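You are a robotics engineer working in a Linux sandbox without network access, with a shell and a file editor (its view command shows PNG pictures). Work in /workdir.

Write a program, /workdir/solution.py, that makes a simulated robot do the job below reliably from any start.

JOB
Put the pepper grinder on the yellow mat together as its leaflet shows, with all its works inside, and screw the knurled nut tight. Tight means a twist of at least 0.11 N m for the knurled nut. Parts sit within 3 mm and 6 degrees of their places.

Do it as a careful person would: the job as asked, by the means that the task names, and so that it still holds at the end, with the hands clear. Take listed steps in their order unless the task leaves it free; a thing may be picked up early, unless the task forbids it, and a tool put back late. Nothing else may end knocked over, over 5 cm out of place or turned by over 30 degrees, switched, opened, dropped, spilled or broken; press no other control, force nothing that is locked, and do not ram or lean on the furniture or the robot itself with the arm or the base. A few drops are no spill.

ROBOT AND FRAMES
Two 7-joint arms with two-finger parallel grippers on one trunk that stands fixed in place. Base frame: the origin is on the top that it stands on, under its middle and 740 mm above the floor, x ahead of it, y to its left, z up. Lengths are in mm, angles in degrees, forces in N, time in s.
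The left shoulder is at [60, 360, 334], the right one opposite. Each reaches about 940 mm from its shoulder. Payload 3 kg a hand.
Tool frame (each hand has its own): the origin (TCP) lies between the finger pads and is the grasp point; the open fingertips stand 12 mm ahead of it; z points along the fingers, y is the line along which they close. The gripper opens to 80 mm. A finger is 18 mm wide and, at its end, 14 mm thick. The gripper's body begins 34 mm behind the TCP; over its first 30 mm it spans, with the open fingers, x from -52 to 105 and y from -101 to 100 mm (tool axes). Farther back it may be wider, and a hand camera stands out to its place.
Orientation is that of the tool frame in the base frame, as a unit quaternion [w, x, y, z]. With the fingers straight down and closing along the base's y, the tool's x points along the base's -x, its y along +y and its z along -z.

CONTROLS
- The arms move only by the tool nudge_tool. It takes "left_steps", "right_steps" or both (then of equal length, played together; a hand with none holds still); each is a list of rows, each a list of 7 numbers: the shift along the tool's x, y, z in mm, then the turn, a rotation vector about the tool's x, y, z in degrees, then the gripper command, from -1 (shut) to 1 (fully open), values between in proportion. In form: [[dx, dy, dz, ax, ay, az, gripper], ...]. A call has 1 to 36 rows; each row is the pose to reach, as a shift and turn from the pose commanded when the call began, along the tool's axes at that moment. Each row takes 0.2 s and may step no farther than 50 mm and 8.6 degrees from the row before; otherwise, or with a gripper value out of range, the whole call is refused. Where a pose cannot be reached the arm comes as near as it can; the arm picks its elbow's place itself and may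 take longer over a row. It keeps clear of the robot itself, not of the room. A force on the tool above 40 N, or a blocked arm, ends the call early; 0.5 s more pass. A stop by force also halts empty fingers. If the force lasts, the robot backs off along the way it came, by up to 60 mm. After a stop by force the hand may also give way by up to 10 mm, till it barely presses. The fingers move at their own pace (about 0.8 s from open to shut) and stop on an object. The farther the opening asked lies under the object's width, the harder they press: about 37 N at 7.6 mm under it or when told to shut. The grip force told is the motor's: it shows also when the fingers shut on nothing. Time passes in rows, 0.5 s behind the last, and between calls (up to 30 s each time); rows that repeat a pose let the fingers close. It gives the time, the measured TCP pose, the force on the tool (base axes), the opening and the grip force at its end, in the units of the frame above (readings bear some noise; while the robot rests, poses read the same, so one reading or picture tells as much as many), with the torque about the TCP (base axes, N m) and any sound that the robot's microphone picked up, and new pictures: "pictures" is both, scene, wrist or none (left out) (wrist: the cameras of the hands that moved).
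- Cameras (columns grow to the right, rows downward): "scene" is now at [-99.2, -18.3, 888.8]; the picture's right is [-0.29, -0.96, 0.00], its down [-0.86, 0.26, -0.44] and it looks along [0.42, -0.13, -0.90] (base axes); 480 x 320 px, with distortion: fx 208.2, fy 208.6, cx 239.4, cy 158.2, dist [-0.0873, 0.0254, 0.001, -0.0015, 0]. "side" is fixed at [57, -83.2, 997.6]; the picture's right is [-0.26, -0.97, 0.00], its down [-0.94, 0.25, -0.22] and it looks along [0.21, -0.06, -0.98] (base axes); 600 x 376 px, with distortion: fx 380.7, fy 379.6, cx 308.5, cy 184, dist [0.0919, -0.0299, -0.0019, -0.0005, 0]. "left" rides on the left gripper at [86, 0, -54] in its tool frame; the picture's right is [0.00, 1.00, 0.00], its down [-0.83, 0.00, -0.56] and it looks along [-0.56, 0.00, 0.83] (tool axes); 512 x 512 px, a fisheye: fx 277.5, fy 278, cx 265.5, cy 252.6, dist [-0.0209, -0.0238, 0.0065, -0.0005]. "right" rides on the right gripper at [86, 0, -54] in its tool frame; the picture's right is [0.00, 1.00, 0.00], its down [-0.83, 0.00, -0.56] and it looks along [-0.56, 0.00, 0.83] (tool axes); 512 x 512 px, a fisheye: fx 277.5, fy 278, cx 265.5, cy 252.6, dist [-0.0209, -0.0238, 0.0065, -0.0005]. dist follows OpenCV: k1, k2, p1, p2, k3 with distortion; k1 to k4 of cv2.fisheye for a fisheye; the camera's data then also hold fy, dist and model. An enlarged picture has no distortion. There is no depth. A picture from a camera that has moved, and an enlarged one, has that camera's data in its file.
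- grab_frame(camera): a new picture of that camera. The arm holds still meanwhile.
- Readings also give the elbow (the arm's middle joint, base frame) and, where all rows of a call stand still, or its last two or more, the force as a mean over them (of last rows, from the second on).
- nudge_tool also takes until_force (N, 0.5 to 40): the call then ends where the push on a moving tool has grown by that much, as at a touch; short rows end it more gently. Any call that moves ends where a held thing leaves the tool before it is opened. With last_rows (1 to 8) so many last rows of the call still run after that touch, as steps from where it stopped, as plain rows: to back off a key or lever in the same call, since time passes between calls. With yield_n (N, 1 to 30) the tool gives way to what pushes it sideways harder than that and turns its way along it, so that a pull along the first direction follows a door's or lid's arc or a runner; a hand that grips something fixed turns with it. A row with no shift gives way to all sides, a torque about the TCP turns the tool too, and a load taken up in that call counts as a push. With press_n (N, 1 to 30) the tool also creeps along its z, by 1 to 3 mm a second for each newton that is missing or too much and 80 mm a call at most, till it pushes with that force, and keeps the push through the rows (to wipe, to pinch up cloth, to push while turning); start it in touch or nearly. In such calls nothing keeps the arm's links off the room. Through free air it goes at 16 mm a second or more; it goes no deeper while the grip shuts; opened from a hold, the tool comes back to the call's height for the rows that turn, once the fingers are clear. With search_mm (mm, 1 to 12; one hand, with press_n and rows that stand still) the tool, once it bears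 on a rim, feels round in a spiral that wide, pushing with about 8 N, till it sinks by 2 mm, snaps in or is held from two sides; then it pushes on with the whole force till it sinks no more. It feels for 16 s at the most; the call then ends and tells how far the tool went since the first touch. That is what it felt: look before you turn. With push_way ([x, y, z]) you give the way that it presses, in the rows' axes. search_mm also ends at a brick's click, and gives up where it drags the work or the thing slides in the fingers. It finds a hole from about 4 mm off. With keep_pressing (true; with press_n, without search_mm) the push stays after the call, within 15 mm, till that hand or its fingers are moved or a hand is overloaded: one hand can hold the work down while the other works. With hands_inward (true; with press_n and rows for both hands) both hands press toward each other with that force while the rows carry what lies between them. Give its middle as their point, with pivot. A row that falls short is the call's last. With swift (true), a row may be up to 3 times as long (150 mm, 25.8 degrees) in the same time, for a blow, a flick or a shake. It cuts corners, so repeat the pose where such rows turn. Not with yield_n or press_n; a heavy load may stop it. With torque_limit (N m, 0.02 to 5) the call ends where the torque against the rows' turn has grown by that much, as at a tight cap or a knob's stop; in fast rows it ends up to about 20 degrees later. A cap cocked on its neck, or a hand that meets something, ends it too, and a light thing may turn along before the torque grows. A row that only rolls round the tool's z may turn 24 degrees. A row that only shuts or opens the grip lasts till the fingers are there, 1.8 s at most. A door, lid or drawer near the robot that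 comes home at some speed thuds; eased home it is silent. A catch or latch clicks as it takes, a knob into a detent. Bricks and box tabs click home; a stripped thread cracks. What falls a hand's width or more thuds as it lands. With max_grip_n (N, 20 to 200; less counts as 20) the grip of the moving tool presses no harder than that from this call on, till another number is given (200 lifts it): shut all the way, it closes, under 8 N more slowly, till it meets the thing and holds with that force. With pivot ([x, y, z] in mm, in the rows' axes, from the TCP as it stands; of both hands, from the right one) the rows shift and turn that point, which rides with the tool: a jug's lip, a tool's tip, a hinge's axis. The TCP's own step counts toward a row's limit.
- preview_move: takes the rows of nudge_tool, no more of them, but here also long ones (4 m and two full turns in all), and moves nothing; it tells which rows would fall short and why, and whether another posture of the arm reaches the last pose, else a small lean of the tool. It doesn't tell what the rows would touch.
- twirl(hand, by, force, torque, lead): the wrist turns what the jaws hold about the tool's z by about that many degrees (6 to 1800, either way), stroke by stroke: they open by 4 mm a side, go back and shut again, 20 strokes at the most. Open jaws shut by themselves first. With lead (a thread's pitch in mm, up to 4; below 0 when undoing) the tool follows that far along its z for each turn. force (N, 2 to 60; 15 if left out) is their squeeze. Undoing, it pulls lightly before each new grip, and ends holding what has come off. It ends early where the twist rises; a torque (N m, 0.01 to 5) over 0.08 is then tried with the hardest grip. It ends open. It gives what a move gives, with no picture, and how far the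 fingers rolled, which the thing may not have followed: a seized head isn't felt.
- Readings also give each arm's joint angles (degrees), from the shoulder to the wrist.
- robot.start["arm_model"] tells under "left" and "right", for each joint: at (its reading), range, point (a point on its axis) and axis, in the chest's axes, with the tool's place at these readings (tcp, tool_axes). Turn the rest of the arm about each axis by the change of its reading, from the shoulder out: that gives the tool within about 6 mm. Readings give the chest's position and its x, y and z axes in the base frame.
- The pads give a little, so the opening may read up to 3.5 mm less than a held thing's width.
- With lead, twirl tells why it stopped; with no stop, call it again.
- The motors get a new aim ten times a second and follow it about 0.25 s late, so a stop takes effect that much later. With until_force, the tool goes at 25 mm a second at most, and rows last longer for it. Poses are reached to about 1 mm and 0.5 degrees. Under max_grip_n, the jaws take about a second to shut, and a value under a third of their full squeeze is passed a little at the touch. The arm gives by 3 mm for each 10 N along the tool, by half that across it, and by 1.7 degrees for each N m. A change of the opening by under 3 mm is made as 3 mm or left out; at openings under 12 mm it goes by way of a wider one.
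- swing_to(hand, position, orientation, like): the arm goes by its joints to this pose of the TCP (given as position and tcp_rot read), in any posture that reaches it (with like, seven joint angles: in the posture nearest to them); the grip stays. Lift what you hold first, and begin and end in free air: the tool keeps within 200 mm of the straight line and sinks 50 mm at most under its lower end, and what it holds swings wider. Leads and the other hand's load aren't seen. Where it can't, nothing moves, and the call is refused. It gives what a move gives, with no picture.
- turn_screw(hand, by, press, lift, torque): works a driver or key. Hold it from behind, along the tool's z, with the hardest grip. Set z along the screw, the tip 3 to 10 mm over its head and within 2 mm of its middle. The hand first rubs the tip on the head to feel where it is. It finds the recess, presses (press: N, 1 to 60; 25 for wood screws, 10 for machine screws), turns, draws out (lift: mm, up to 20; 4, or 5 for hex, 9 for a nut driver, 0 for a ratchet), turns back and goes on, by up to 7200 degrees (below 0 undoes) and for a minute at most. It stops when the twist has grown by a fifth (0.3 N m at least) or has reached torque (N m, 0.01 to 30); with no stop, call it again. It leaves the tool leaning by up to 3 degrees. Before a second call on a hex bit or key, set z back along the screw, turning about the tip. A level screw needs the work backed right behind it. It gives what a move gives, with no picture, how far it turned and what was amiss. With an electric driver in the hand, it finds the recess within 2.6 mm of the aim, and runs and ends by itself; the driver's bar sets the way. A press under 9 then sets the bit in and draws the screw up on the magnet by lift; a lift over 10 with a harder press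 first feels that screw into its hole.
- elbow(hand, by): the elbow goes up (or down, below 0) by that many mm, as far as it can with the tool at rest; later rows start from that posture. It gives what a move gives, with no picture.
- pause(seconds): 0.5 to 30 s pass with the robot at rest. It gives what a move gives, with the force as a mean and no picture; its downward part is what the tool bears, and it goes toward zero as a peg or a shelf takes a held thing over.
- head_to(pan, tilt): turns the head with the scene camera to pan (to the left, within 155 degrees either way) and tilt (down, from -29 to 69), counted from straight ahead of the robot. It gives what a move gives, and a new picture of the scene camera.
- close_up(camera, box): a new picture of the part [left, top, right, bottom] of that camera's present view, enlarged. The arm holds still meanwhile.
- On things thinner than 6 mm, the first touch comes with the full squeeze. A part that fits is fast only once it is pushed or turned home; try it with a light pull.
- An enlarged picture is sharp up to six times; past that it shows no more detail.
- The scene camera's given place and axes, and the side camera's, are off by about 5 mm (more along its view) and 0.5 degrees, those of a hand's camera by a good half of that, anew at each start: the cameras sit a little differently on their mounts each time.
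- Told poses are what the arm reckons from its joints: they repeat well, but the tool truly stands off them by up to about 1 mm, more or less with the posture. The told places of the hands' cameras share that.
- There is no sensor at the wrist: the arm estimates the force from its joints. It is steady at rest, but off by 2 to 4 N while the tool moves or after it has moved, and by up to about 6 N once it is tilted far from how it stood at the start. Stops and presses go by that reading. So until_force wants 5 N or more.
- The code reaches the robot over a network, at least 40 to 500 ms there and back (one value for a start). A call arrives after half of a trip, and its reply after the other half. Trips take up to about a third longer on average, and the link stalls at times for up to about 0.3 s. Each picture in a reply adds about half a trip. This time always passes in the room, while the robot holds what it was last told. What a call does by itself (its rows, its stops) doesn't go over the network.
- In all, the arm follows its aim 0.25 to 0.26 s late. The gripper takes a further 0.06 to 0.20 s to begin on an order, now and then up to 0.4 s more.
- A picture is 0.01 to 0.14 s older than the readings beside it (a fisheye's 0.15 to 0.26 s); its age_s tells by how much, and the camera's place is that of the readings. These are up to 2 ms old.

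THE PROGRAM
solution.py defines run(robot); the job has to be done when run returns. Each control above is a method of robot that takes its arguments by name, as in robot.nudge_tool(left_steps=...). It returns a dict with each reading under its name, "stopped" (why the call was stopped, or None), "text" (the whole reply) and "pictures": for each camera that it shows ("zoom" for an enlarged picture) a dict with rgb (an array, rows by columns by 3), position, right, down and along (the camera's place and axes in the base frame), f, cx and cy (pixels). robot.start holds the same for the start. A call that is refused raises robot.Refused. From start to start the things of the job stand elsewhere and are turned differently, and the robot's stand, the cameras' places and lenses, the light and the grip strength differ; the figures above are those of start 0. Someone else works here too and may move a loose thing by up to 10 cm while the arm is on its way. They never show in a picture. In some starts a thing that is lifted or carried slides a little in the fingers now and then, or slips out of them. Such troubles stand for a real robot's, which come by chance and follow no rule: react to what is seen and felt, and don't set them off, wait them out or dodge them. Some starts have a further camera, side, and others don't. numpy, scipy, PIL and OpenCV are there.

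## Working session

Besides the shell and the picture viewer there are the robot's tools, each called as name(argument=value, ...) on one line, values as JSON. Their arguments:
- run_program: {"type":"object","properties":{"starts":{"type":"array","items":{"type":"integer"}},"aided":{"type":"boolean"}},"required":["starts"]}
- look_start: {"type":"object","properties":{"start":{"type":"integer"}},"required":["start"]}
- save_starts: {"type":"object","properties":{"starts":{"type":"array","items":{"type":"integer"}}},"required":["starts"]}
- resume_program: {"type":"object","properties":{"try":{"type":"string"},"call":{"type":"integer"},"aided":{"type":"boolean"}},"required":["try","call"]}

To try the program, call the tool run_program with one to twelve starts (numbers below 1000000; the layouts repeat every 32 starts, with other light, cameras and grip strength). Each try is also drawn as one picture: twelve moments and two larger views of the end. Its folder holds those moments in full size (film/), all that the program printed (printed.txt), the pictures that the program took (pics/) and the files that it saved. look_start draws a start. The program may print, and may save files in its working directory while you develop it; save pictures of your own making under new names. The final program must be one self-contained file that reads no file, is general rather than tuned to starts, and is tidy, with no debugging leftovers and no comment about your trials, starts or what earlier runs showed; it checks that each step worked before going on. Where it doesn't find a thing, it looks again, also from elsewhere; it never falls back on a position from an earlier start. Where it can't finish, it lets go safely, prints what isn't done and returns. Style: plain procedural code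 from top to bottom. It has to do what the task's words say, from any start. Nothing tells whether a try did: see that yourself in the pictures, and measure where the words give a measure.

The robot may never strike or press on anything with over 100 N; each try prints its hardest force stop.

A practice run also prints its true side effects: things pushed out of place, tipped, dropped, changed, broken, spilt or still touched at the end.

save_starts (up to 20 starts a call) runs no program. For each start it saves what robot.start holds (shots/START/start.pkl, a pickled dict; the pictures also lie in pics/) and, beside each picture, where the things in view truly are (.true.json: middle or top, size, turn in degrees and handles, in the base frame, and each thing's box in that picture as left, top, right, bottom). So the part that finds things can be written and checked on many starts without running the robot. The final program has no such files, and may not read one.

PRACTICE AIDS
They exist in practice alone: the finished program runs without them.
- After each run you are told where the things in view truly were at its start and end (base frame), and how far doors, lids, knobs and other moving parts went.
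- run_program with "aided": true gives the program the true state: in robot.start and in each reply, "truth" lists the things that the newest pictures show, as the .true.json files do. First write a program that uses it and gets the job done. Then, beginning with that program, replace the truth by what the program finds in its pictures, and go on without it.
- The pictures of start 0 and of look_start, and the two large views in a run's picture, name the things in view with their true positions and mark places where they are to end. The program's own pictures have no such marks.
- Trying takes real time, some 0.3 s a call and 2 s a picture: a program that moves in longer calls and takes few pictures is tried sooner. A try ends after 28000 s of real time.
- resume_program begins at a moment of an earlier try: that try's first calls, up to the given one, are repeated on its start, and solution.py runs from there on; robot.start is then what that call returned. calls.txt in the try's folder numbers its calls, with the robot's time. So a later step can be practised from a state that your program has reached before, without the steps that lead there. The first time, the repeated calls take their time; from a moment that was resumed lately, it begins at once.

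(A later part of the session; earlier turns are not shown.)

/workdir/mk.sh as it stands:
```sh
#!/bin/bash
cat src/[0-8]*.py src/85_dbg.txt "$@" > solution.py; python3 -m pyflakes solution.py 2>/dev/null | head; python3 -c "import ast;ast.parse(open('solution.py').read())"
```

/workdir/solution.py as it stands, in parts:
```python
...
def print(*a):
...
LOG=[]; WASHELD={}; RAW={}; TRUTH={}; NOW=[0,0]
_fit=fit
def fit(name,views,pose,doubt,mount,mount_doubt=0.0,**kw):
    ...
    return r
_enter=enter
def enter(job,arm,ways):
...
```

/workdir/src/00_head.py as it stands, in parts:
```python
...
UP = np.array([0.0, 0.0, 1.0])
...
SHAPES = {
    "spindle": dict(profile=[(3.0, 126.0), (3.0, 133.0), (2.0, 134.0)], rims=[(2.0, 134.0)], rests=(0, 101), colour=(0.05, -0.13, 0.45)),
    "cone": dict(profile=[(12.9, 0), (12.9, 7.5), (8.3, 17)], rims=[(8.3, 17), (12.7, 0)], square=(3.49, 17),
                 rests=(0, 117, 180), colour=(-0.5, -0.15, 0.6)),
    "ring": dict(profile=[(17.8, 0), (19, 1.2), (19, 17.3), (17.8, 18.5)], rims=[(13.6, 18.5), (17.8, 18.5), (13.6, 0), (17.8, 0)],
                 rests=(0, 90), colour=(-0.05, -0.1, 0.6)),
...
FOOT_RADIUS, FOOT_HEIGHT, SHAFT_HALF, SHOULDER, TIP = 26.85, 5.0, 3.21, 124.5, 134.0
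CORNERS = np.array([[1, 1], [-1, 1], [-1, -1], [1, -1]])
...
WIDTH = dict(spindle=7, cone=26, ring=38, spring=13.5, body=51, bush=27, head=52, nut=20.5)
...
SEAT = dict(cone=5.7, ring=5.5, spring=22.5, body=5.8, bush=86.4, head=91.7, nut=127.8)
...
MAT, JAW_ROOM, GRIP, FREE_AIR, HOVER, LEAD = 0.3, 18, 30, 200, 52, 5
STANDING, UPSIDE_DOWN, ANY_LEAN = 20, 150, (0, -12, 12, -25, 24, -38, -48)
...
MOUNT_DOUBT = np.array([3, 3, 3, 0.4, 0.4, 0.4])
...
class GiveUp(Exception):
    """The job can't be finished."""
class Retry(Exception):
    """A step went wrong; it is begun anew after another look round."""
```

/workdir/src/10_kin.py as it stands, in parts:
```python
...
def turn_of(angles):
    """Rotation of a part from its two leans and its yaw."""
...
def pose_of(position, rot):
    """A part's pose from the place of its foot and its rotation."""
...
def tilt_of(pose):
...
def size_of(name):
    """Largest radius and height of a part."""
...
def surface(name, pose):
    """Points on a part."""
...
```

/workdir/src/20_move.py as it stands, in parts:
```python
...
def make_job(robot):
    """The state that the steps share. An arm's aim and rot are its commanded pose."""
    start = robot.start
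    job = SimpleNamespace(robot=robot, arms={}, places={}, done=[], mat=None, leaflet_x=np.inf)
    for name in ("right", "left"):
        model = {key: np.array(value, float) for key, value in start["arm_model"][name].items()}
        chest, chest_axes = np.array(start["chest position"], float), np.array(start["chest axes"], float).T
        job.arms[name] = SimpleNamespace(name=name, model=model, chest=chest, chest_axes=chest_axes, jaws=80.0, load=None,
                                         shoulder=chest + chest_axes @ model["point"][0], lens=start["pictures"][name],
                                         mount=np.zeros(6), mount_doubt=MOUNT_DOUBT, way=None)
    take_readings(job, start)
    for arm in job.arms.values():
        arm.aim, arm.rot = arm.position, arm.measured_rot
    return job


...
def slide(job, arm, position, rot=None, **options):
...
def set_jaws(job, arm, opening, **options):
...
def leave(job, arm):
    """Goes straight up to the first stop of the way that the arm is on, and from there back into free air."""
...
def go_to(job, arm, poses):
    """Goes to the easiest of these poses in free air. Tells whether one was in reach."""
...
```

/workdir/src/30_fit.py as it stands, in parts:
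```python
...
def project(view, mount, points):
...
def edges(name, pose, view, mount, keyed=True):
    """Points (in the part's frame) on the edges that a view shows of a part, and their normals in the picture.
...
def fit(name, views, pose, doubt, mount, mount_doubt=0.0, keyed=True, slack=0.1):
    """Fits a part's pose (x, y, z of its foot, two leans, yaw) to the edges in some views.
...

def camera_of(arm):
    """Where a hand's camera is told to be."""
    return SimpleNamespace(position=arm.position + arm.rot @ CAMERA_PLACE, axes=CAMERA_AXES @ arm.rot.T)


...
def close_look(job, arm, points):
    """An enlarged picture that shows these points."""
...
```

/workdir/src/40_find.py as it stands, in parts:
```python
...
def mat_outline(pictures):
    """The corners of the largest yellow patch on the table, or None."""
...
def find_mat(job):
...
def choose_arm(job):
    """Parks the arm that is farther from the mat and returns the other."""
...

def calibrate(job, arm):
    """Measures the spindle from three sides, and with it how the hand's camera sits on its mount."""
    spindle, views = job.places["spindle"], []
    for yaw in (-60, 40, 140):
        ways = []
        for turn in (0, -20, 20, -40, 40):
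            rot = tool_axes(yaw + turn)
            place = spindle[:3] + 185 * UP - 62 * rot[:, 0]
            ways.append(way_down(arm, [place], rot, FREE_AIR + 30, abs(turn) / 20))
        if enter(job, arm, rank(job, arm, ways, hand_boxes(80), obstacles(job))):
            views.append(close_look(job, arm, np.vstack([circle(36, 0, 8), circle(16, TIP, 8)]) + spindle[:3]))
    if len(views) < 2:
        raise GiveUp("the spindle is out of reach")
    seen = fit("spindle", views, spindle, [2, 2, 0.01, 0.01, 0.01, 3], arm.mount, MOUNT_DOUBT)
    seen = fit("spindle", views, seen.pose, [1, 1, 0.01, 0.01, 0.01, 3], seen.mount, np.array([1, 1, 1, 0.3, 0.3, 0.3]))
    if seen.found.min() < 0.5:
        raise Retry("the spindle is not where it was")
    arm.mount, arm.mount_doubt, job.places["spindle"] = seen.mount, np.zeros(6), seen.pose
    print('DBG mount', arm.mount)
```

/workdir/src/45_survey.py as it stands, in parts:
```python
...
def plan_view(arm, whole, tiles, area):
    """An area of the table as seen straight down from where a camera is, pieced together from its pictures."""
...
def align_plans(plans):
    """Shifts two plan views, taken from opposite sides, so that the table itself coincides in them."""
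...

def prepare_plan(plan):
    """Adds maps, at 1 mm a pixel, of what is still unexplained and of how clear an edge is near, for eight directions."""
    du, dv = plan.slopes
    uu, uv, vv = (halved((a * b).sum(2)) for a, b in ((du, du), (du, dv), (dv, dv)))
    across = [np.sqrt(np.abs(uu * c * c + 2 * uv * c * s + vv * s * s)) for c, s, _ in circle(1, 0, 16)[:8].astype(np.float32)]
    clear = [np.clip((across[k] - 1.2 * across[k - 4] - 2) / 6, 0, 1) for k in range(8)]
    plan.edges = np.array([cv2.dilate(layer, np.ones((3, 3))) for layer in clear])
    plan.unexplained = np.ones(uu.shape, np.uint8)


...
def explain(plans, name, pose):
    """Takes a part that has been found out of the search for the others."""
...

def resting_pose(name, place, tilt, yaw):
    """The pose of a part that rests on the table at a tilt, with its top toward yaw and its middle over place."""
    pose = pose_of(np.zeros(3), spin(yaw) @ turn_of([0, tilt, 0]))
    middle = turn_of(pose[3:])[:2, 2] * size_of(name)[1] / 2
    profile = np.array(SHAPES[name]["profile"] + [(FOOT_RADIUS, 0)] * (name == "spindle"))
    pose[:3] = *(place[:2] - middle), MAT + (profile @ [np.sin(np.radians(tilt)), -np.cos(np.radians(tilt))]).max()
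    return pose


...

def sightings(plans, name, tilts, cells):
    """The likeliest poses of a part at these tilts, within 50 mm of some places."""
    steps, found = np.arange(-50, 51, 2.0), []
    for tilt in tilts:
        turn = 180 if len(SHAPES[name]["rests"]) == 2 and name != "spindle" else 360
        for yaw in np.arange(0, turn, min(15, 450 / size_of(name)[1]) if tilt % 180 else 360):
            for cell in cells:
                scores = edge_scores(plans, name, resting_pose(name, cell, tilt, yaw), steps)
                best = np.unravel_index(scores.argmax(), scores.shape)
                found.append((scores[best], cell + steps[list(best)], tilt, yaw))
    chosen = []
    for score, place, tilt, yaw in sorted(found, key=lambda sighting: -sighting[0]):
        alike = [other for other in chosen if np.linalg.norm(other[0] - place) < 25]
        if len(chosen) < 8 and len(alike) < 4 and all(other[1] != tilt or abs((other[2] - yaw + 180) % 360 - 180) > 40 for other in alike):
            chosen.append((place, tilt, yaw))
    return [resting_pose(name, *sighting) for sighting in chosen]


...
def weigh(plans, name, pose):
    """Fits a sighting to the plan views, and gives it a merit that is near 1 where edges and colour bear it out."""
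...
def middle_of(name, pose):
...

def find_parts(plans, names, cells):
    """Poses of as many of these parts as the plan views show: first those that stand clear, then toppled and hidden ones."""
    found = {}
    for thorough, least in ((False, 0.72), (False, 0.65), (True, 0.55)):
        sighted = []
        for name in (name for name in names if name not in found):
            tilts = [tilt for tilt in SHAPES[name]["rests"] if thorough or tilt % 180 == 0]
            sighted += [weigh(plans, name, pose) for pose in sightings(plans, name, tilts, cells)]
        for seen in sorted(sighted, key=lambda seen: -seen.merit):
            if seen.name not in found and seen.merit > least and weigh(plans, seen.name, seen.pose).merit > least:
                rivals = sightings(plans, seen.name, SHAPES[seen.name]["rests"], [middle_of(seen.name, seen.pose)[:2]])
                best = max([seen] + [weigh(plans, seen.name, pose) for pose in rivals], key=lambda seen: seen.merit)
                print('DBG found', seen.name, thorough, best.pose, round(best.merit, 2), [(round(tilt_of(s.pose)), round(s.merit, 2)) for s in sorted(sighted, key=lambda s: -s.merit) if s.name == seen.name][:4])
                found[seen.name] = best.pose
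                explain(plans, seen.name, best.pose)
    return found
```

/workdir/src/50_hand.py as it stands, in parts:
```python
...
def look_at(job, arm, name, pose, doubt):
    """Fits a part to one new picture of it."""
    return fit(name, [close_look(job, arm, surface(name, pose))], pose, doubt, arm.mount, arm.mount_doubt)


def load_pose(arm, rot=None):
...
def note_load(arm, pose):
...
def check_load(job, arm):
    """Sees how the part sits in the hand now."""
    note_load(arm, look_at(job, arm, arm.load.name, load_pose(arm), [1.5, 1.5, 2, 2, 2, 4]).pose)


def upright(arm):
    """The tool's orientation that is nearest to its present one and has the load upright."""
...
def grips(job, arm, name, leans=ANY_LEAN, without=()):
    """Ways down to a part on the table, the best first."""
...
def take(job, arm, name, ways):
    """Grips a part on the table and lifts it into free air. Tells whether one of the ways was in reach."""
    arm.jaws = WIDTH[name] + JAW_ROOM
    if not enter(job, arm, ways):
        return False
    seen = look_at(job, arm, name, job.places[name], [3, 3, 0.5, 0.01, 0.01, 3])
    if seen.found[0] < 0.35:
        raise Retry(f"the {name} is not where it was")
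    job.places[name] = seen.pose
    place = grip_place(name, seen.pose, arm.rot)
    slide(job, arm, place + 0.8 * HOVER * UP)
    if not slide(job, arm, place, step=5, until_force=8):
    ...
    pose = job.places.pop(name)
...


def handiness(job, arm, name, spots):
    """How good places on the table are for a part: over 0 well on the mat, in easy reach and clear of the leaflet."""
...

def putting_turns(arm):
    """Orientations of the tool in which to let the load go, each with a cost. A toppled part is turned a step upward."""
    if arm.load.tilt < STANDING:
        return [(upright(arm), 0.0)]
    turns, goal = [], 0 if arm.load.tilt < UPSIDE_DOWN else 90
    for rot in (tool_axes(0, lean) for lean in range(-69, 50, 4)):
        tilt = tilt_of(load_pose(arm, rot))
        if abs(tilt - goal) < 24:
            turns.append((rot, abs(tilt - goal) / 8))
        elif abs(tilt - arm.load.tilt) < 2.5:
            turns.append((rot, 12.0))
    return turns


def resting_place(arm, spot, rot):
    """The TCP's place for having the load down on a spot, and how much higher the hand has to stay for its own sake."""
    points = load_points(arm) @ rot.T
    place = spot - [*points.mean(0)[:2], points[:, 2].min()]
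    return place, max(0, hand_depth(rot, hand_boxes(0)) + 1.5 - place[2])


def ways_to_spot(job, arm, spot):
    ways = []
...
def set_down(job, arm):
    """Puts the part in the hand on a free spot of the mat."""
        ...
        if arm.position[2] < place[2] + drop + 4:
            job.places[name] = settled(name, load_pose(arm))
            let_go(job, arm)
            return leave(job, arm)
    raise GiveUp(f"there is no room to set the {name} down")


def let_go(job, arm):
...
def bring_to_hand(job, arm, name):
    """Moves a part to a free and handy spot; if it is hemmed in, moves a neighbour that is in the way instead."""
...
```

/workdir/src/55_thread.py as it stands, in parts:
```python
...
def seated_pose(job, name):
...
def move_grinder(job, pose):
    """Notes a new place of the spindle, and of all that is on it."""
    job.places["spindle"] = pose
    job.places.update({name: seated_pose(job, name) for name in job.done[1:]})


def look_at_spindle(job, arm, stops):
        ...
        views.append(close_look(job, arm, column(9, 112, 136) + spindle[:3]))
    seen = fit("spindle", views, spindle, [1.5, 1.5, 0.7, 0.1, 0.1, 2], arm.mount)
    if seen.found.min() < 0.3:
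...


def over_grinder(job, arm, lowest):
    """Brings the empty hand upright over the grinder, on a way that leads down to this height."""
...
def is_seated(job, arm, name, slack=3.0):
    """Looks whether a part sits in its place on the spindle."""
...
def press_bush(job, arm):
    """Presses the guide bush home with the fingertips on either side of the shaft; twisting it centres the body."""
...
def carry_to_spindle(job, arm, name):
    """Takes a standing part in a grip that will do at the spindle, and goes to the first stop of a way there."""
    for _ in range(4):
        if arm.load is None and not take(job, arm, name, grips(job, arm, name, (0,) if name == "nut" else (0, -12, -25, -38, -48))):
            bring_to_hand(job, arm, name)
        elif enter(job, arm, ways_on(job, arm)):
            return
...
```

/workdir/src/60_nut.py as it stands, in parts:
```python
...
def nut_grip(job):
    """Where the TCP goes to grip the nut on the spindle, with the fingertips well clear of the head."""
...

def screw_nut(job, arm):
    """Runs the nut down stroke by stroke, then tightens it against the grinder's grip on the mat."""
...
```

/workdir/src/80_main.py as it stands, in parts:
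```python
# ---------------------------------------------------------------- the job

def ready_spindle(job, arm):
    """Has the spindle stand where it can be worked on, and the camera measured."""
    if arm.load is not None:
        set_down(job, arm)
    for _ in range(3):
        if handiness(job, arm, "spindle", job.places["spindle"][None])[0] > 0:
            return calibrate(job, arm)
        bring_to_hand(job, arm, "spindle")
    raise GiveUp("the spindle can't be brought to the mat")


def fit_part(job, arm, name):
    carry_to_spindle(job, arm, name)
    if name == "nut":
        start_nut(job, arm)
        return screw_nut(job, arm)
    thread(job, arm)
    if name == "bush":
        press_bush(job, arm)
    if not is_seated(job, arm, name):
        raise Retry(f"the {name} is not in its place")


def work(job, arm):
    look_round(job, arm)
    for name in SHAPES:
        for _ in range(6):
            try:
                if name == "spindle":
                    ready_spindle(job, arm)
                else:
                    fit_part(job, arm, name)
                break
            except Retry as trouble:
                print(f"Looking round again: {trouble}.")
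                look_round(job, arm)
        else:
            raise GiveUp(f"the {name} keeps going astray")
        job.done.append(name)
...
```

```bash
cd /workdir; cp -r src old/src_c; python3 - <<'E'
import re
def sub(f,a,b,cnt=1):
    s=open(f).read(); assert a in s,(f,a); open(f,'w').write(s.replace(a,b,cnt))
# ---- survey
f='src/45_survey.py'; s=open(f).read()
s=s[:s.index('def find_parts')]
s+='''def best_rest(plans, seen):
    """Compares a sighting with the part's other ways to rest in that place. The more edges one accounts for, the better."""
    rivals = sightings(plans, seen.name, SHAPES[seen.name]["rests"], [middle_of(seen.name, seen.pose)[:2]])
    edge_count = lambda pose: np.mean([len(edges(seen.name, pose, plan, np.zeros(6), False)[0]) for plan in plans])
    return max([seen] + [weigh(plans, seen.name, pose) for pose in rivals], key=lambda seen: seen.merit + edge_count(seen.pose) / 700)


def find_loose_parts(job, plans, names, cells):
    """Notes those of the parts that the plan views show: first the ones that stand clear, then toppled and half hidden ones."""
    for thorough, least in ((False, 0.72), (False, 0.66), (True, 0.58)):
        sighted = []
        for name in (name for name in names if name not in job.places):
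            tilts = [tilt for tilt in SHAPES[name]["rests"] if thorough or tilt % 180 == 0]
            sighted += [weigh(plans, name, pose) for pose in sightings(plans, name, tilts, cells)]
        for seen in sorted(sighted, key=lambda seen: -seen.merit):
            open_to_it = seen.name not in job.places and middle_of(seen.name, seen.pose)[0] < job.leaflet_x + 30
            if open_to_it and seen.merit > least and weigh(plans, seen.name, seen.pose).merit > least:
                job.places[seen.name] = best_rest(plans, seen).pose
                print('DBG found', seen.name, thorough, job.places[seen.name], round(seen.merit, 2))
                explain(plans, seen.name, job.places[seen.name])


def find_grinder(job, plans, cells):
    """Notes where the spindle stands with the parts that are on it, going by the topmost large one."""
    name = [name for name in job.done if name in ("spindle", "body", "head")][-1]
    sighted = [weigh(plans, name, pose) for pose in sightings(plans, name, [0], cells, SEAT.get(name, 0))]
    seen = max(sighted, key=lambda seen: seen.merit)
    print('DBG grinder', name, seen.pose, round(seen.merit, 2))
    if seen.merit > 0.5:
        move_grinder(job, np.array([*seen.pose[:2], MAT, 0, 0, job.spindle_yaw]))
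        for name in job.done:
            explain(plans, name, job.places[name])


def plan_from(job, arm, yaw):
    """A plan view of the mat and what is around it, from high above, looking along yaw."""
    middle = np.append(job.mat.mean(0).round(), 0)
    if not go_above(job, arm, yaw):
        raise Retry("the hand can't get above the mat")
    whole = job.robot.grab_frame(camera=arm.name)["pictures"][arm.name]
    tile = np.column_stack([CORNERS * [90, 110], np.zeros(4)])
    tiles = [close_look(job, arm, middle + [x, y, 0] + tile) for x in (-230, -50, 130) for y in (-220, 0, 220)]
    return plan_view(arm, whole, tiles, middle[:2] + [[-340, -400], [260, 400]])


def look_round(job, arm):
    """Finds anew where the grinder and the loose parts are; while one is missing, it looks again from other sides."""
    cells = [job.mat.mean(0) + [x, y] for x in range(-280, 221, 100) for y in range(-300, 301, 100)]
    for _ in range(3):
        yaw, job.looks = (90, 45, 135)[job.looks % 3], job.looks + 1
        plans = [plan_from(job, arm, yaw), plan_from(job, arm, yaw - 180)]
        align_plans(plans)
        for plan in plans:
            prepare_plan(job, plan)
        job.places = {}
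        if len(job.done) > 1:
            find_grinder(job, plans, cells)
        find_loose_parts(job, plans, [name for name in SHAPES if name not in job.done or len(job.done) == 1], cells)
        if len(job.places) == len(SHAPES):
            break
    if "spindle" not in job.places:
        raise GiveUp("the spindle is nowhere to be seen")
    if len(job.done) < 2:
        job.places["spindle"] = fit_any_yaw("spindle", plans, job.places["spindle"], [1, 1, 0.1, 0.01, 0.01, 5], np.zeros(6), slack=1.0).pose


'''
s=s.replace('''def prepare_plan(plan):
    """Adds maps, at 1 mm a pixel, of what is still unexplained and of how clear an edge is near, for eight directions."""
''','''def prepare_plan(job, plan):
    """Adds the mat's colour, and maps (1 mm a pixel) of what is unexplained and of the edges in eight directions."""
    (left, top), (right, bottom) = np.sort(project(plan, np.zeros(6), np.insert(job.mat, 2, 0, axis=1)), axis=0)[1:3].astype(int)
    plan.mat_colour = np.median(plan.rgb[top:bottom:8, left:right:8], axis=(0, 1))
''')
s=s.replace('''def sightings(plans, name, tilts, cells):
    """The likeliest poses of a part at these tilts, within 50 mm of some places."""''','''def sightings(plans, name, tilts, cells, height=0):
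    """The likeliest poses of a part at these tilts and this height over the table, within 50 mm of some places."""''')
s=s.replace('resting_pose(name, cell, tilt, yaw), steps)','resting_pose(name, cell, tilt, yaw, height), steps)').replace('resting_pose(name, *sighting) for','resting_pose(name, *sighting, height) for')
s=s.replace('''def resting_pose(name, place, tilt, yaw):
    """The pose of a part that rests on the table at a tilt,''','''def resting_pose(name, place, tilt, yaw, height):
    """The pose of a part that rests at a tilt,''').replace('MAT + (profile @','MAT + height + (profile @')
open(f,'w').write(s)
# ---- fit
sub('src/30_fit.py','def camera_of(arm):','''def best_fit(name, views, poses, *doubts, **options):
    """The best of the fits from several guesses, of which the first is the likeliest."""
    fits = [fit(name, views, pose, *doubts, **options) for pose in poses]
    return max(fits, key=lambda seen: seen.found.mean() + 0.04 * (seen is fits[0]))


def fit_any_yaw(name, views, pose, *doubts, **options):
    """Fits a part whose square hole or shaft may be turned any way."""
    keyed = (name == "spindle" or "square" in SHAPES[name]) and tilt_of(pose) < STANDING
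    return best_fit(name, views, [pose + [0, 0, 0, 0, 0, turn] for turn in range(0, 90 if keyed else 1, 15)], *doubts, **options)


def camera_of(arm):''')
# ---- find
f='src/40_find.py'
sub(f,'''def calibrate(job, arm):''','''def go_above(job, arm, yaw):
    """Brings the open hand high above the mat, with its camera looking along yaw. Tells whether it got there."""
    leave(job, arm)
    set_jaws(job, arm, 80)
    rot = tool_axes(yaw)
    return any(go_to(job, arm, [(np.append(job.mat.mean(0), height) + 65 * rot[:, 0], rot)]) for height in (400, 440, 480))


def measure_mat(job, arm):
    """Sees the mat's outline from close by; the leaflet stands just behind it."""
    if go_above(job, arm, 90):
        outline = mat_outline([job.robot.grab_frame(camera=arm.name)["pictures"][arm.name]])
        job.mat = job.mat if outline is None else outline
    job.leaflet_x = job.mat[:, 0].max() + 15


def calibrate(job, arm):''')
sub(f,'''seen = fit("spindle", views, spindle, [2, 2, 0.01, 0.01, 0.01, 3], arm.mount, MOUNT_DOUBT)''','''seen = fit_any_yaw("spindle", views, spindle, [2, 2, 0.01, 0.01, 0.01, 5], arm.mount, MOUNT_DOUBT)''')
sub(f,'''    arm.mount, arm.mount_doubt, job.places["spindle"] = seen.mount, np.zeros(6), seen.pose
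''','''    arm.mount, arm.mount_doubt = seen.mount, np.zeros(6)
    move_grinder(job, seen.pose)
''')
sub('src/20_move.py','done=[], mat=None, leaflet_x=np.inf)','done=[], mat=None, leaflet_x=np.inf, looks=0, spindle_yaw=0.0)')
# ---- hand
f='src/50_hand.py'
sub(f,'return fit(name, [close_look(job, arm, surface(name, pose))], pose, doubt, arm.mount, arm.mount_doubt)','return fit_any_yaw(name, [close_look(job, arm, surface(name, pose))], pose, doubt, arm.mount, arm.mount_doubt)')
sub(f,'''    """Sees how the part sits in the hand now."""
    note_load(arm, look_at(job, arm, arm.load.name, load_pose(arm), [1.5, 1.5, 2, 2, 2, 4]).pose)
''','''    """Sees how the part sits in the hand now. A long one that is held level may have swung down between the pads."""
    name, pose = arm.load.name, load_pose(arm)
    if arm.load.tilt < STANDING or size_of(name)[1] < 50:
        lean = 2 if arm.load.tilt < STANDING else 5
        return note_load(arm, look_at(job, arm, name, pose, [1.5, 1.5, 2, lean, lean, 4]).pose)
    swings = [Rot.from_rotvec(arm.rot[:, 1] * angle, degrees=True).as_matrix() for angle in sorted(range(-90, 91, 6), key=abs)]
    poses = [pose_of(arm.position + swing @ (pose[:3] - arm.position), swing @ turn_of(pose[3:])) for swing in swings]
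    poses = [other for other in poses if tilt_of(other) < tilt_of(pose) + 7]
    view = close_look(job, arm, np.vstack([surface(name, other) for other in poses]))
    note_load(arm, best_fit(name, [view], poses, [4, 4, 4, 3, 3, 3], arm.mount, arm.mount_doubt).pose)
''')
sub(f,'seen = look_at(job, arm, name, job.places[name], [3, 3, 0.5, 0.01, 0.01, 3])','seen = look_at(job, arm, name, job.places[name], [3, 3, 0.5, 0.01, 0.01, 5])')
s=open(f).read()
a=s.index('def putting_turns'); b=s.index('def resting_place')
s=s[:a]+'''def putting_turns(arm):
    """Orientations of the tool in which to let the load go, each with a cost.

    A toppled part is turned so far that it drops on its foot; failing that, on to its side; failing that, not at all.
    """
    if arm.load.tilt < STANDING:
        return [(upright(arm), 0.0)]
    name, turns = arm.load.name, []
    foot = FOOT_RADIUS if name == "spindle" else SHAPES[name]["profile"][0][0]
    tipping = np.degrees(np.arctan2(2 * foot, size_of(name)[1]))
    for rot in (tool_axes(0, lean) for lean in range(-69, 50, 4)):
        tilt = tilt_of(load_pose(arm, rot))
        if tilt < 0.75 * tipping:
            turns.append((rot, 6 * tilt / tipping))
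        elif 75 < tilt < min(125, arm.load.tilt - 30):
            turns.append((rot, 10 + abs(tilt - 90) / 8))
        elif abs(tilt - arm.load.tilt) < 2.5:
            turns.append((rot, 22.0))
    return turns


'''+s[b:]
s=s.replace('''            job.places[name] = settled(name, load_pose(arm))
            let_go(job, arm)
            return leave(job, arm)
''','''            job.places[name], was_standing = load_pose(arm) * [1, 1, 0, 0, 0, 1] + [0, 0, MAT, 0, 0, 0], arm.load.tilt < STANDING
            let_go(job, arm)
            leave(job, arm)
            if not was_standing:
                raise Retry(f"the toppled {name} has been turned")
            return
''')
open(f,'w').write(s)
# ---- thread
f='src/55_thread.py'
sub(f,'''    job.places["spindle"] = pose
''','''    job.places["spindle"], job.spindle_yaw = pose, pose[5]
''')
sub(f,'seen = fit("spindle", views, spindle, [1.5, 1.5, 0.7, 0.1, 0.1, 2], arm.mount)','seen = fit_any_yaw("spindle", views, spindle, [1.5, 1.5, 0.7, 0.1, 0.1, 3], arm.mount)')
sub('src/60_nut.py','def screw_nut(job, arm):','''def return_to_nut(job, arm):
    """Brings the open hand back to a nut that is already on the spindle."""
    over_grinder(job, arm, SEAT["nut"] + 17)
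    seen = look_at(job, arm, "nut", seated_pose(job, "nut") + [0, 0, 3, 0, 0, 0], [2, 2, 3, 0.1, 0.1, 1])
    if seen.found[0] < 0.3:
        raise GiveUp("the knurled nut is nowhere to be seen")
    job.places["nut"], arm.jaws = seen.pose, WIDTH["nut"] + JAW_ROOM
    slide(job, arm, nut_grip(job) + 20 * UP, until_force=8)


def screw_nut(job, arm):''')
open('src/80_main.py','w').write('''# ---------------------------------------------------------------- the job

def ready_spindle(job, arm):
    """Has the spindle stand where it can be worked on, as long as it can be moved, and the camera measured on it."""
    for _ in range(4):
        spindle = job.places["spindle"]
        if tilt_of(spindle) < STANDING and ("body" in job.done or handiness(job, arm, "spindle", spindle[None])[0] > 0):
            return calibrate(job, arm) if arm.mount_doubt.any() else move_grinder(job, spindle)
        bring_to_hand(job, arm, "spindle")
    raise GiveUp("the spindle can't be brought to the mat")


def put_on(job, arm, name):
    """Takes a part from the table and puts it on the spindle. One that isn't on the table has to be there already."""
    if name in job.places:
        carry_to_spindle(job, arm, name)
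        (start_nut if name == "nut" else thread)(job, arm)
    elif name == "nut":
        return_to_nut(job, arm)
    elif not is_seated(job, arm, name, 12):
        raise GiveUp(f"the {name} is nowhere to be seen")


def fit_part(job, arm, name):
    """Brings a part to its place in the grinder, and sees that it is there."""
    put_on(job, arm, name)
    if name == "nut":
        return screw_nut(job, arm)
    if name == "bush":
        press_bush(job, arm)
    if not is_seated(job, arm, name):
        raise Retry(f"the {name} is not in its place")


def work_on(job, arm, name):
    """Does the step for one part, anew from a look round whenever something turns out otherwise than expected."""
    for attempt in range(10):
        try:
            if arm.load is not None:
                set_down(job, arm)
            if attempt > 0 or name not in job.places:
                look_round(job, arm)
            ready_spindle(job, arm)
            if name != "spindle":
                fit_part(job, arm, name)
            job.done.append(name)
            return move_grinder(job, job.places["spindle"])
        except Retry as trouble:
            print(f"Looking round again: {trouble}.")
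    raise GiveUp(f"the {name} keeps going astray")


def stand_clear(job, arm):
    """Puts down what the hand holds, if need be, and lifts the hand well away."""
    for step in (set_down, leave):
        try:
            if step is leave or arm.load is not None:
                step(job, arm)
        except (GiveUp, Retry, job.robot.Refused) as trouble:
            print(f"While clearing away: {trouble}.")


def run(robot):
    job, arm = make_job(robot), None
    try:
        find_mat(job)
        arm = choose_arm(job)
        measure_mat(job, arm)
        for name in SHAPES:
            work_on(job, arm, name)
        print("The pepper grinder is put together and its nut is tight.")
    except (GiveUp, robot.Refused) as reason:
        print(f"Not finished: {reason}. Not fitted: {', '.join(name for name in SHAPES if name not in job.done)}.")
    if arm is not None:
        stand_clear(job, arm)
''')
sub('src/55_thread.py','''    for _ in range(4):
        if arm.load is None and not take(job, arm, name, grips(job, arm, name, (0,) if name == "nut" else (0, -12, -25, -38, -48))):
            bring_to_hand(job, arm, name)
''','''    leans = (0,) if name == "nut" else (0, -12, -25, -38, -48)
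    for _ in range(5):
        if tilt_of(job.places[name]) > STANDING or not take(job, arm, name, grips(job, arm, name, leans)):
            bring_to_hand(job, arm, name)
''')
# debug: log only the chosen fit
f='src/85_dbg.txt'; s=open(f).read()
a=s.index('_fit=fit'); b=s.index('_enter=enter')
s=s[:a]+'''def pack(v): return dict(rgb=np.clip(v.rgb,0,255).astype('u1'),f=v.f,cx=v.centre[0],cy=v.centre[1],position=v.position,right=v.axes[0],down=v.axes[1],along=v.axes[2])
_best_fit=best_fit
def best_fit(name,views,poses,doubt,mount,mount_doubt=0.0,**kw):
    import inspect
    tag=[f.function for f in inspect.stack(0)[1:6] if f.function not in ('look_at','fit_any_yaw')][0]; pose=poses[0]
    r=_best_fit(name,views,poses,doubt,mount,mount_doubt,**kw)
    if tag=='look_round': print('  survey spindle',r.pose,r.found,'T',TRUTH.get(name)); return r
    print(f'  [{NOW[0]}] fit {len(LOG)}',tag,name,r.pose,'d',r.pose-pose,'found',r.found,'T',TRUTH.get(name))
    LOG.append(dict(tag=tag,name=name,pics=[pack(v) for v in views],guess=np.array(pose,float),doubt=np.array(doubt,float),md=mount_doubt,mount0=mount,pose=r.pose.copy(),mount=r.mount,shifts=r.shifts,found=r.found,call=NOW[0],truth=TRUTH.get(name)))
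    return r
_find_loose=find_loose_parts
def find_loose_parts(job,plans,names,cells):
    t0=time.process_time(); _find_loose(job,plans,names,cells)
    print(f'  [{NOW[0]}] survey {job.looks} cpu %.0f'%(time.process_time()-t0),'missing',[n for n in SHAPES if n not in job.places],{n:(middle_of(n,p)[:2]-TRUTH[n][:2]).round().tolist()+[round(tilt_of(p)),TRUTH[n][4]] for n,p in job.places.items() if n in TRUTH})
    pickle.dump(dict(plans=[dict(pack(p),rgb=cv2.imencode('.jpg',pack(p)['rgb'],[1,96])[1]) for p in plans],places=dict(job.places),done=list(job.done),mat=job.mat,truth=dict(TRUTH)),open(f'survey{job.looks}.pkl','wb'))
'''+s[b:]
open(f,'w').write(s)
E
./mk.sh; cat showlog.py summ.py last.sh; cat src/94_head.txt src/95_x.txt
```

```text
from dev import *
L=pickle.load(open(sys.argv[1]+'/log.pkl','rb')); tags=sys.argv[2].split(',') if len(sys.argv)>2 else None
ims=[draw(l['name'],l['pose'],make_view(p),l['mount'],l['shifts'][k],label=f"{i} {l['tag']} {l['name']}") for i,l in enumerate(L) if not tags or l['tag'] in tags or str(i) in tags for k,p in enumerate(l['pics'])]
c=min(len(ims),6 if len(ims)>12 else 4); sheet(ims,c,min(512,1700//c))
import json,glob,pickle,sys,os
for s in sorted(int(os.path.basename(p)) for p in glob.glob('shots/*')):
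    T={}
    for f in glob.glob(f'shots/{s}/pics/*.true.json'):
        for t in json.load(open(f))['things']:
            T[(t['name'],tuple(t['centre']))]=t
    d=pickle.load(open(f'shots/{s}/start.pkl','rb'))
    print(s,d['left_position'],d['right_position'],d['chest position'],d['head pan, tilt'],list(d['pictures']), d['pictures']['scene']['position'])
    for k,t in sorted(T.items()):
        print('   ',t['name'],t['centre'],t['size'],t['yaw'],t['tilt'])
ls -d runs/* | tail -${1:-1} | head -1
def resumed(robot,s,mount):
    robot.start['pictures']=pickle.load(open(f'/workdir/shots/{s}/start.pkl','rb'))['pictures']
    job=make_job(robot); arm=job.arms['right']; arm.mount=np.array(mount,float); job.leaflet_x=515
    return job,arm
def tr(*names): return {k:TRUTH[k].tolist() for k in names if k in TRUTH}
def _run(robot):
    job=make_job(robot); arm=job.arms['right']; left=job.arms['left']; job.leaflet_x=515
    slide(job,left,[*left.aim[:2],420]); go_to(job,left,[([350,360,420],tool_axes(0))]); go_to(job,arm,[([400,-360,330],tool_axes(0))])
    R=[]
    for p in ([160,-256],[193,-312],[84,-478],[180,-360]):
        C=[]
        for yaw in range(0,360,15):
            for lean in (-48,-38,-25,-12,0,12,24):
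                for side in (-24,-12,0,12,24):
                    rot=tool_axes(yaw,lean)@Rot.from_euler('x',side,degrees=True).as_matrix()
                    z=max(hand_depth(rot,hand_boxes(44))+1.5,14)
                    if z<24: C.append((yaw,lean,side,np.array([*p,z]),rot))
        idx,tr,st=follow(arm,np.array([[c[3]] for c in C]),np.array([[c[4]] for c in C]))
        for k in np.unique(idx):
            c=C[k]; g=gap_to_points(c[3],c[4],hand_boxes(44),column(55,0,300)+[60,-360,0])
            if g<10: continue
            t=robot.preview_move(right_steps=[row_to(arm,c[3],c[4])])['text']
            R.append(dict(p=p,c=c,q=tr[np.where(idx==k,st,np.inf).argmin(),0],text=t))
        print('OUT',p,len(C),len(R))
    pickle.dump(R,open('prev.pkl','wb'))
```

```bash
cd /workdir; cat > ed.py <<'E'
def sub(f,a,b,cnt=1):
    f='/workdir/src/'+f; s=open(f).read(); assert a in s,(f,a); open(f,'w').write(s.replace(a,b,cnt))
def between(f,a,b,new):
    f='/workdir/src/'+f; s=open(f).read(); i=s.index(a); j=s.index(b,i+1) if b else len(s); open(f,'w').write(s[:i]+new+s[j:])
E
python3 - <<'E'
from ed import *
sub('20_move.py','done=[], mat','done=["spindle"], mat')
between('45_survey.py','def find_loose_parts','def find_grinder','''def is_possible(job, seen):
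    """A part can't be where another is, nor on the leaflet, whose drawings look much like it."""
    middle = middle_of(seen.name, seen.pose)[:2]
    apart = all(np.linalg.norm(middle_of(name, pose)[:2] - middle) > 12 for name, pose in job.places.items())
    return apart and middle[0] < job.leaflet_x + 30


def find_loose_parts(job, plans, cells):
    """Notes the loose parts that the plan views show: first those that stand clear, then toppled and half hidden ones."""
    loose = [name for name in SHAPES if name not in job.done or len(job.done) == 1]
    for thorough, least in ((False, 0.72), (False, 0.66), (True, 0.58)):
        sighted = []
        for name in (name for name in loose if name not in job.places):
            tilts = [tilt for tilt in SHAPES[name]["rests"] if thorough or tilt % 180 == 0]
            sighted += [weigh(plans, name, pose) for pose in sightings(plans, name, tilts, cells)]
        for seen in sorted((seen for seen in sighted if seen.merit > least), key=lambda seen: -seen.merit):
            if seen.name not in job.places and is_possible(job, seen) and weigh(plans, seen.name, seen.pose).merit > least:
                job.places[seen.name] = best_rest(plans, seen).pose
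                print('DBG found', seen.name, thorough, job.places[seen.name], round(seen.merit, 2))
                explain(plans, seen.name, job.places[seen.name])


''')
between('45_survey.py','def look_round',None,'''def look_round(job, arm):
    """Finds anew where the grinder and the loose parts are; while one is missing, it looks again from other sides."""
    cells, found = [job.mat.mean(0) + [x, y] for x in range(-280, 221, 100) for y in range(-300, 301, 100)], {}
    for _ in range(3):
        yaw, job.looks, job.places = (90, 45, 135)[job.looks % 3], job.looks + 1, {}
        plans = [plan_from(job, arm, yaw), plan_from(job, arm, yaw - 180)]
        align_plans(plans)
        for plan in plans:
            prepare_plan(job, plan)
        if len(job.done) > 1:
            find_grinder(job, plans, cells)
        find_loose_parts(job, plans, cells)
        if len(job.done) == 1 and "spindle" in job.places:
            doubt = [1, 1, 0.1, 0.01, 0.01, 5]
            job.places["spindle"] = fit_any_yaw("spindle", plans, job.places["spindle"], doubt, np.zeros(6), slack=1.0).pose
        job.places = found = {**found, **job.places}
        if len(found) == len(SHAPES):
            return
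    if "spindle" not in found:
        raise GiveUp("the spindle is nowhere to be seen")


''')
between('80_main.py','def ready_spindle','def put_on','''def ready_spindle(job, arm):
    """Has the spindle stand where it can be worked on, as long as it can be moved. The bare spindle is measured."""
    bare = len(job.done) == 1
    for _ in range(4):
        spindle = job.places["spindle"]
        handy = "body" in job.done or handiness(job, arm, "spindle", spindle[None])[0] > (0 if bare else -25)
        if handy and tilt_of(spindle) < STANDING:
            return calibrate(job, arm) if bare else move_grinder(job, spindle)
        bring_to_hand(job, arm, "spindle")
    raise GiveUp("the spindle can't be brought to the mat")


''')
sub('80_main.py','''            if name != "spindle":
                fit_part(job, arm, name)
''','''            fit_part(job, arm, name)
''')
sub('80_main.py','for name in SHAPES:\n            work_on','for name in SEAT:\n            work_on')
sub('85_dbg.txt','def find_loose_parts(job,plans,names,cells):','def find_loose_parts(job,plans,cells):')
sub('85_dbg.txt','_find_loose(job,plans,names,cells)','_find_loose(job,plans,cells)')
E
./mk.sh
```

```text
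(no output)
```

run_program(starts=[0,1,4], aided=true)

```text
start 0: the program ran to its end; ended at 745 s after 1108 calls; force stops 0; side effects: pm knob is still touched; picture: runs/033_start0/film.png
truly, at the start (base frame, mm): grinder spindle middle [178.0, -190.0, 67.0], turned 105.0 degrees; grinding cone middle [228.0, -273.0, 9.0], turned 104.0 degrees; grinding ring middle [443.0, -158.0, 9.0], turned -150.0 degrees; grinder spring middle [385.0, -106.0, 10.0], turned 152.0 degrees; grinder body middle [341.0, -32.0, 43.0], turned 149.0 degrees; guide bush middle [261.0, -79.0, 6.0], turned 43.0 degrees; grinder head middle [326.0, -175.0, 18.0], turned -63.0 degrees; knurled nut middle [331.0, -341.0, 9.0], turned -138.0 degrees; leaflet middle [627.0, -195.0, 133.0], turned -94.0 degrees; cheese slate middle [425.0, 95.0, 7.0], turned -90.0 degrees; goat cheese box middle [425.0, 180.0, 14.0], turned -80.0 degrees; cheese safe roof middle [290.0, 132.0, 16.0], turned -90.0 degrees; leaflet middle [634.0, 295.0, 133.0], turned -90.0 degrees
truly, at the end (base frame, mm): grinder spindle middle [430.0, -274.0, 67.0], turned 21.0 degrees; grinding cone middle [430.0, -274.0, 15.0], turned 112.0 degrees; grinding ring middle [429.0, -274.0, 15.0], turned -119.0 degrees; grinder spring middle [429.0, -274.0, 33.0], turned -142.0 degrees; grinder body middle [430.0, -274.0, 49.0], turned -148.0 degrees; guide bush middle [430.0, -274.0, 92.0], turned 166.0 degrees; grinder head middle [430.0, -274.0, 110.0], turned 110.0 degrees; knurled nut middle [431.0, -334.0, 230.0], turned -134.0 degrees; leaflet middle [627.0, -195.0, 133.0], turned -94.0 degrees; gauze panel middle [346.0, 450.0, 48.0], turned -90.0 degrees; gauze panel middle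 [388.0, 450.0, 48.0], turned -90.0 degrees; gauze panel middle [304.0, 450.0, 48.0], turned -90.0 degrees; gauze panel middle [262.0, 450.0, 48.0], turned -90.0 degrees; cheese safe frame middle [328.0, 295.0, 57.0], turned -90.0 degrees; panel holder middle [325.0, 450.0, 9.0], turned -90.0 degrees; thumb nut middle [219.0, 330.0, 8.0], turned -90.0 degrees
[166] Looking round again: the body slipped out of the fingers.
[206] Looking round again: the body slipped out of the fingers.
[241] Looking round again: the body slipped out of the fingers.
[391] Not finished: there is no room to set the nut down. Not fitted: nut.
[391] calls 391 cpu 76.650002299

start 1: the program ran to its end; ended at 773 s after 1009 calls; force stops 0; side effects: pm knob is still touched; picture: runs/033_start1/film.png
truly, at the start (base frame, mm): grinder spindle middle [452.0, -218.0, 67.0], turned -98.0 degrees; grinding cone middle [160.0, -256.0, 9.0], turned -76.0 degrees; grinding ring middle [290.0, -124.0, 9.0], turned 81.0 degrees; grinder spring middle [419.0, -290.0, 10.0], turned 32.0 degrees; grinder body middle [172.0, -98.0, 43.0], turned 11.0 degrees; guide bush middle [435.0, -100.0, 6.0], turned -82.0 degrees; grinder head middle [336.0, -281.0, 18.0], turned -112.0 degrees; knurled nut middle [266.0, -192.0, 9.0], turned 31.0 degrees; leaflet middle [636.0, -200.0, 133.0], turned -88.0 degrees; cheese slate middle [425.0, 95.0, 7.0], turned -90.0 degrees; leaflet middle [634.0, 295.0, 133.0], turned -90.0 degrees; leaflet middle [951.0, 105.0, 133.0], turned 90.0 degrees; goat cheese box middle [425.0, 180.0, 14.0], turned -80.0 degrees
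truly, at the end (base frame, mm): grinder spindle middle [451.0, -218.0, 67.0], turned -98.0 degrees; grinding cone middle [452.0, -218.0, 15.0], turned 82.0 degrees; grinding ring middle [451.0, -218.0, 15.0], turned -56.0 degrees; grinder spring middle [451.0, -218.0, 33.0], turned 125.0 degrees; grinder body middle [451.0, -218.0, 49.0], turned -33.0 degrees; guide bush middle [451.0, -217.0, 93.0], turned -69.0 degrees; grinder head middle [451.0, -218.0, 110.0], turned -97.0 degrees; knurled nut middle [344.0, -128.0, 230.0], turned 30.0 degrees; cheese slate middle [425.0, 95.0, 7.0], turned -90.0 degrees; leaflet middle [636.0, -200.0, 133.0], turned -88.0 degrees; cheese safe roof middle [290.0, 132.0, 16.0], turned -90.0 degrees; gauze panel middle [346.0, 450.0, 48.0], turned -90.0 degrees; gauze panel middle [388.0, 450.0, 48.0], turned -90.0 degrees; gauze panel middle [304.0, 450.0, 48.0], turned -90.0 degrees; goat cheese box middle [425.0, 180.0, 14.0], turned -80.0 degrees; gauze panel middle [262.0, 450.0, 48.0], turned -90.0 degrees
[80] Looking round again: the ring is not where it was.
[292] Not finished: there is no room to set the nut down. Not fitted: nut.
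[292] calls 292 cpu 49.971146094

start 4: the program ran to its end; ended at 1310 s after 900 calls; force stops 0; side effects: none; picture: runs/033_start4/film.png
truly, at the start (base frame, mm): grinder spindle middle [402.0, -232.0, 67.0], turned 110.0 degrees; grinding cone middle [187.0, -126.0, 9.0], turned 123.0 degrees; grinding ring middle [222.0, -253.0, 9.0], turned 0.0 degrees; grinder spring middle [439.0, -149.0, 10.0], turned 97.0 degrees; grinder body middle [298.0, -133.0, 43.0], turned -116.0 degrees; guide bush middle [302.0, -305.0, 6.0], turned 99.0 degrees; grinder head middle [420.0, -26.0, 18.0], turned -15.0 degrees; knurled nut middle [193.0, -312.0, 9.0], turned -40.0 degrees; leaflet middle [625.0, -166.0, 133.0], turned -91.0 degrees; leaflet middle [634.0, 295.0, 133.0], turned -90.0 degrees; cheese slate middle [425.0, 95.0, 7.0], turned -90.0 degrees; leaflet middle [951.0, 105.0, 133.0], turned 90.0 degrees; goat cheese box middle [425.0, 180.0, 14.0], turned -80.0 degrees
truly, at the end (base frame, mm): grinder spindle middle [403.0, -231.0, 67.0], turned 32.0 degrees; grinding cone middle [403.0, -231.0, 15.0], turned 34.0 degrees; grinding ring middle [402.0, -230.0, 15.0], turned -151.0 degrees; grinder spring middle [403.0, -231.0, 33.0], turned -82.0 degrees; grinder body middle [402.0, -231.0, 49.0], turned 82.0 degrees; guide bush middle [403.0, -231.0, 92.0], turned -153.0 degrees; grinder head middle [403.0, -231.0, 110.0], turned -59.0 degrees; knurled nut middle [403.0, -231.0, 136.0], turned 67.0 degrees; leaflet middle [625.0, -166.0, 133.0], turned -91.0 degrees; cheese slate middle [425.0, 95.0, 7.0], turned -90.0 degrees; cheese safe roof middle [290.0, 132.0, 16.0], turned -90.0 degrees; gauze panel middle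 [346.0, 450.0, 48.0], turned -90.0 degrees; gauze panel middle [388.0, 450.0, 48.0], turned -90.0 degrees; gauze panel middle [304.0, 450.0, 48.0], turned -90.0 degrees; gauze panel middle [262.0, 450.0, 48.0], turned -90.0 degrees; cheese safe frame middle [328.0, 295.0, 57.0], turned -90.0 degrees
[56] Looking round again: the cone slipped out of the fingers.
[360] Looking round again: the nut slipped out of the fingers.
[531] The pepper grinder is put together and its nut is tight.
[533] calls 533 cpu 62.187928902
```

```bash
cd /workdir; grep -c REFUSED runs/033_start*/log.txt; grep -v REFUSED runs/033_start1/log.txt | cut -c1-260 | tail -50;  grep REFUSED runs/033_start1/log.txt | cut -c1-300 | awk '!s[substr($0,9,80)]++' | head
```

```text
runs/033_start0/log.txt:717
runs/033_start1/log.txt:717
runs/033_start4/log.txt:367
  [208] fit 27 check_load bush [ 435.71 -101.34  199.09   -0.01    0.01    0.52] d [ 0.8  -0.06 -0.72 -0.01  0.01  0.04] found [0.89] T [ 435. -100.  206.  -82.    0.]
  [211] enter #0 of 18 lean 0  cost 0.0 gap 25 [ 450.49 -219.19  105.25] [ 21.   3.  -7. 144.   0.  34.  24.]
  [215] fit 28 look_at_spindle spindle [ 451.82 -218.88    0.54   -0.      0.02   -8.44] d [ 0.21  0.16  0.24 -0.    0.02 -0.1 ] found [0.79 0.71] T [ 452. -218.   67.  -98.    0.]
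  [216] fit 29 check_load bush [ 520.23 -213.7   148.63   -0.26   -0.04   20.51] d [ 0.21 -0.65 -0.35 -0.26 -0.04 -0.01] found [0.92] T [ 520. -212.  156.  -62.    0.]
DBG insert (0, 0, 0) depth 43.91395516090898 of 44.49999992059169 [-0.2  2.5 -2.2]
  [225] enter #0 of 4 lean -0  cost 0.0 gap 25 [ 451.82 -218.88  110.34] [ 19.  -6.  -2. 155.  -0.  31. -64.]
  [229] fit 30 look_at_spindle spindle [ 451.92 -219.22    0.42    0.      0.     -8.59] d [ 0.1  -0.34  0.12  0.    0.   -0.15] found [0.9  0.88] T [ 452. -218.   67.  -98.    0.]
DBG press 7 2.176196017898107 [-2.4  0.9  5.3]
DBG press 10 -0.323803982101893 [-2.9  1.6 11.6]
DBG press 20 -0.6238039821019044 [-4.3 -0.3 22.3]
  [247] enter #0 of 3 lean -0  cost 0.0 gap 25 [ 451.92 -219.22  160.42] [ 18.  -8.   3. 156.   1.  31.  29.]
  [249] fit 31 look_at_spindle spindle [ 451.06 -218.91    0.24   -0.     -0.01   -8.17] d [-0.86  0.31 -0.06 -0.   -0.01  0.43] found [0.94] T [ 451. -218.   67.  -98.    0.]
  [250] fit 32 is_seated bush [ 451.06 -218.42   86.07   -0.41    0.41   -8.44] d [-0.    0.49 -0.58 -0.41  0.41 -0.27] found [0.65] T [ 451. -217.   93.  -69.    0.]
  [254] enter #0 of 66 lean -12  cost 1.7 gap 24 [ 335.   -281.16   20.9 ] [ 16.  -1.   0. 168.  -0.  24.   1.]
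  [255] fit 33 take head [ 335.49 -281.76   -0.16   -0.      0.     64.9 ] d [ 0.49 -0.6  -0.45 -0.    0.   64.78] found [0.82] T [ 336. -281.   18. -112.    0.]
  [261] fit 34 check_load head [ 334.69 -280.63  200.4     0.23   -0.12   66.32] d [ 0.08  0.14  0.56  0.23 -0.12  1.42] found [0.89] T [ 335. -280.  219. -112.    0.]
  [264] enter #0 of 3 lean -12  cost 0.0 gap 25 [ 450.94 -219.04  112.24] [ 18.   7.   1. 134.  -3.  51.  -9.]
  [268] fit 35 look_at_spindle spindle [ 451.01 -218.91    0.91   -0.01    0.01   -7.94] d [-0.05  0.    0.61 -0.01  0.01  0.23] found [0.74 0.71] T [ 451. -218.   67.  -98.    0.]
  [269] fit 36 check_load head [ 487.31 -177.21  148.66    0.23   -0.11   82.46] d [ 0.19 -0.44 -0.24  0.23 -0.11  0.62] found [0.93] T [ 487. -176.  167.  -97.    0.]
DBG insert (0, 0, 0) depth 41.949609952636365 of 42.29999887375102 [ 0.   2.7 -3. ]
  [278] enter #0 of 3 lean -0  cost 0.0 gap 25 [ 451.01 -218.91  160.91] [ 16.  -8.   5. 156.   1.  31.  28.]
  [280] fit 37 look_at_spindle spindle [ 451.11 -218.94    0.43   -0.      0.     -8.36] d [ 0.1  -0.03  0.13 -0.    0.   -0.42] found [0.65] T [ 451. -218.   67.  -98.    0.]
  [281] fit 38 is_seated head [ 450.87 -218.81   91.58   -0.04   -0.04   -8.12] d [-0.24  0.13 -0.55 -0.04 -0.04  0.24] found [0.84] T [ 451. -218.  110.  -97.    0.]
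  [285] enter #0 of 2 lean -0 arc cost 10.0 gap 25 [ 265.45 -192.36   15.3 ] [ -8.  23.  61. 156. 121. -23.  62.]
  [286] fit 39 take nut [ 265.7  -193.26    0.27   -0.      0.      0.01] d [ 0.25 -0.9  -0.02 -0.    0.   -0.02] found [0.54] T [ 266. -192.    9.   31.    0.]
  [292] fit 40 check_load nut [ 346.29 -126.44  220.95   17.46  -22.1    -0.42] d [-0.78 -0.55 -1.95 -1.48  1.11 -0.43] found [0.68] T [ 344. -128.  230.   30.   30.]
  [292] enter: none of 5
  [292] enter: none of 22
  [292] enter: none of 20
  [292] enter: none of 24
  [292] enter: none of 22
  [292] enter: none of 23
  [292] enter: none of 21
  [292] enter: none of 13
  [292] enter: none of 9
  [292] enter: none of 23
  [292] enter: none of 24
Not finished: there is no room to set the nut down. Not fitted: nut.
  [292] enter: none of 22
  [292] enter: none of 20
  [292] enter: none of 24
  [292] enter: none of 22
  [292] enter: none of 23
  [292] enter: none of 21
  [292] enter: none of 13
  [292] enter: none of 9
  [292] enter: none of 23
  [292] enter: none of 24
While clearing away: there is no room to set the nut down.
calls 292 cpu 49.971146094
  [292] REFUSED swing_to it found no way there; nothing moved
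```

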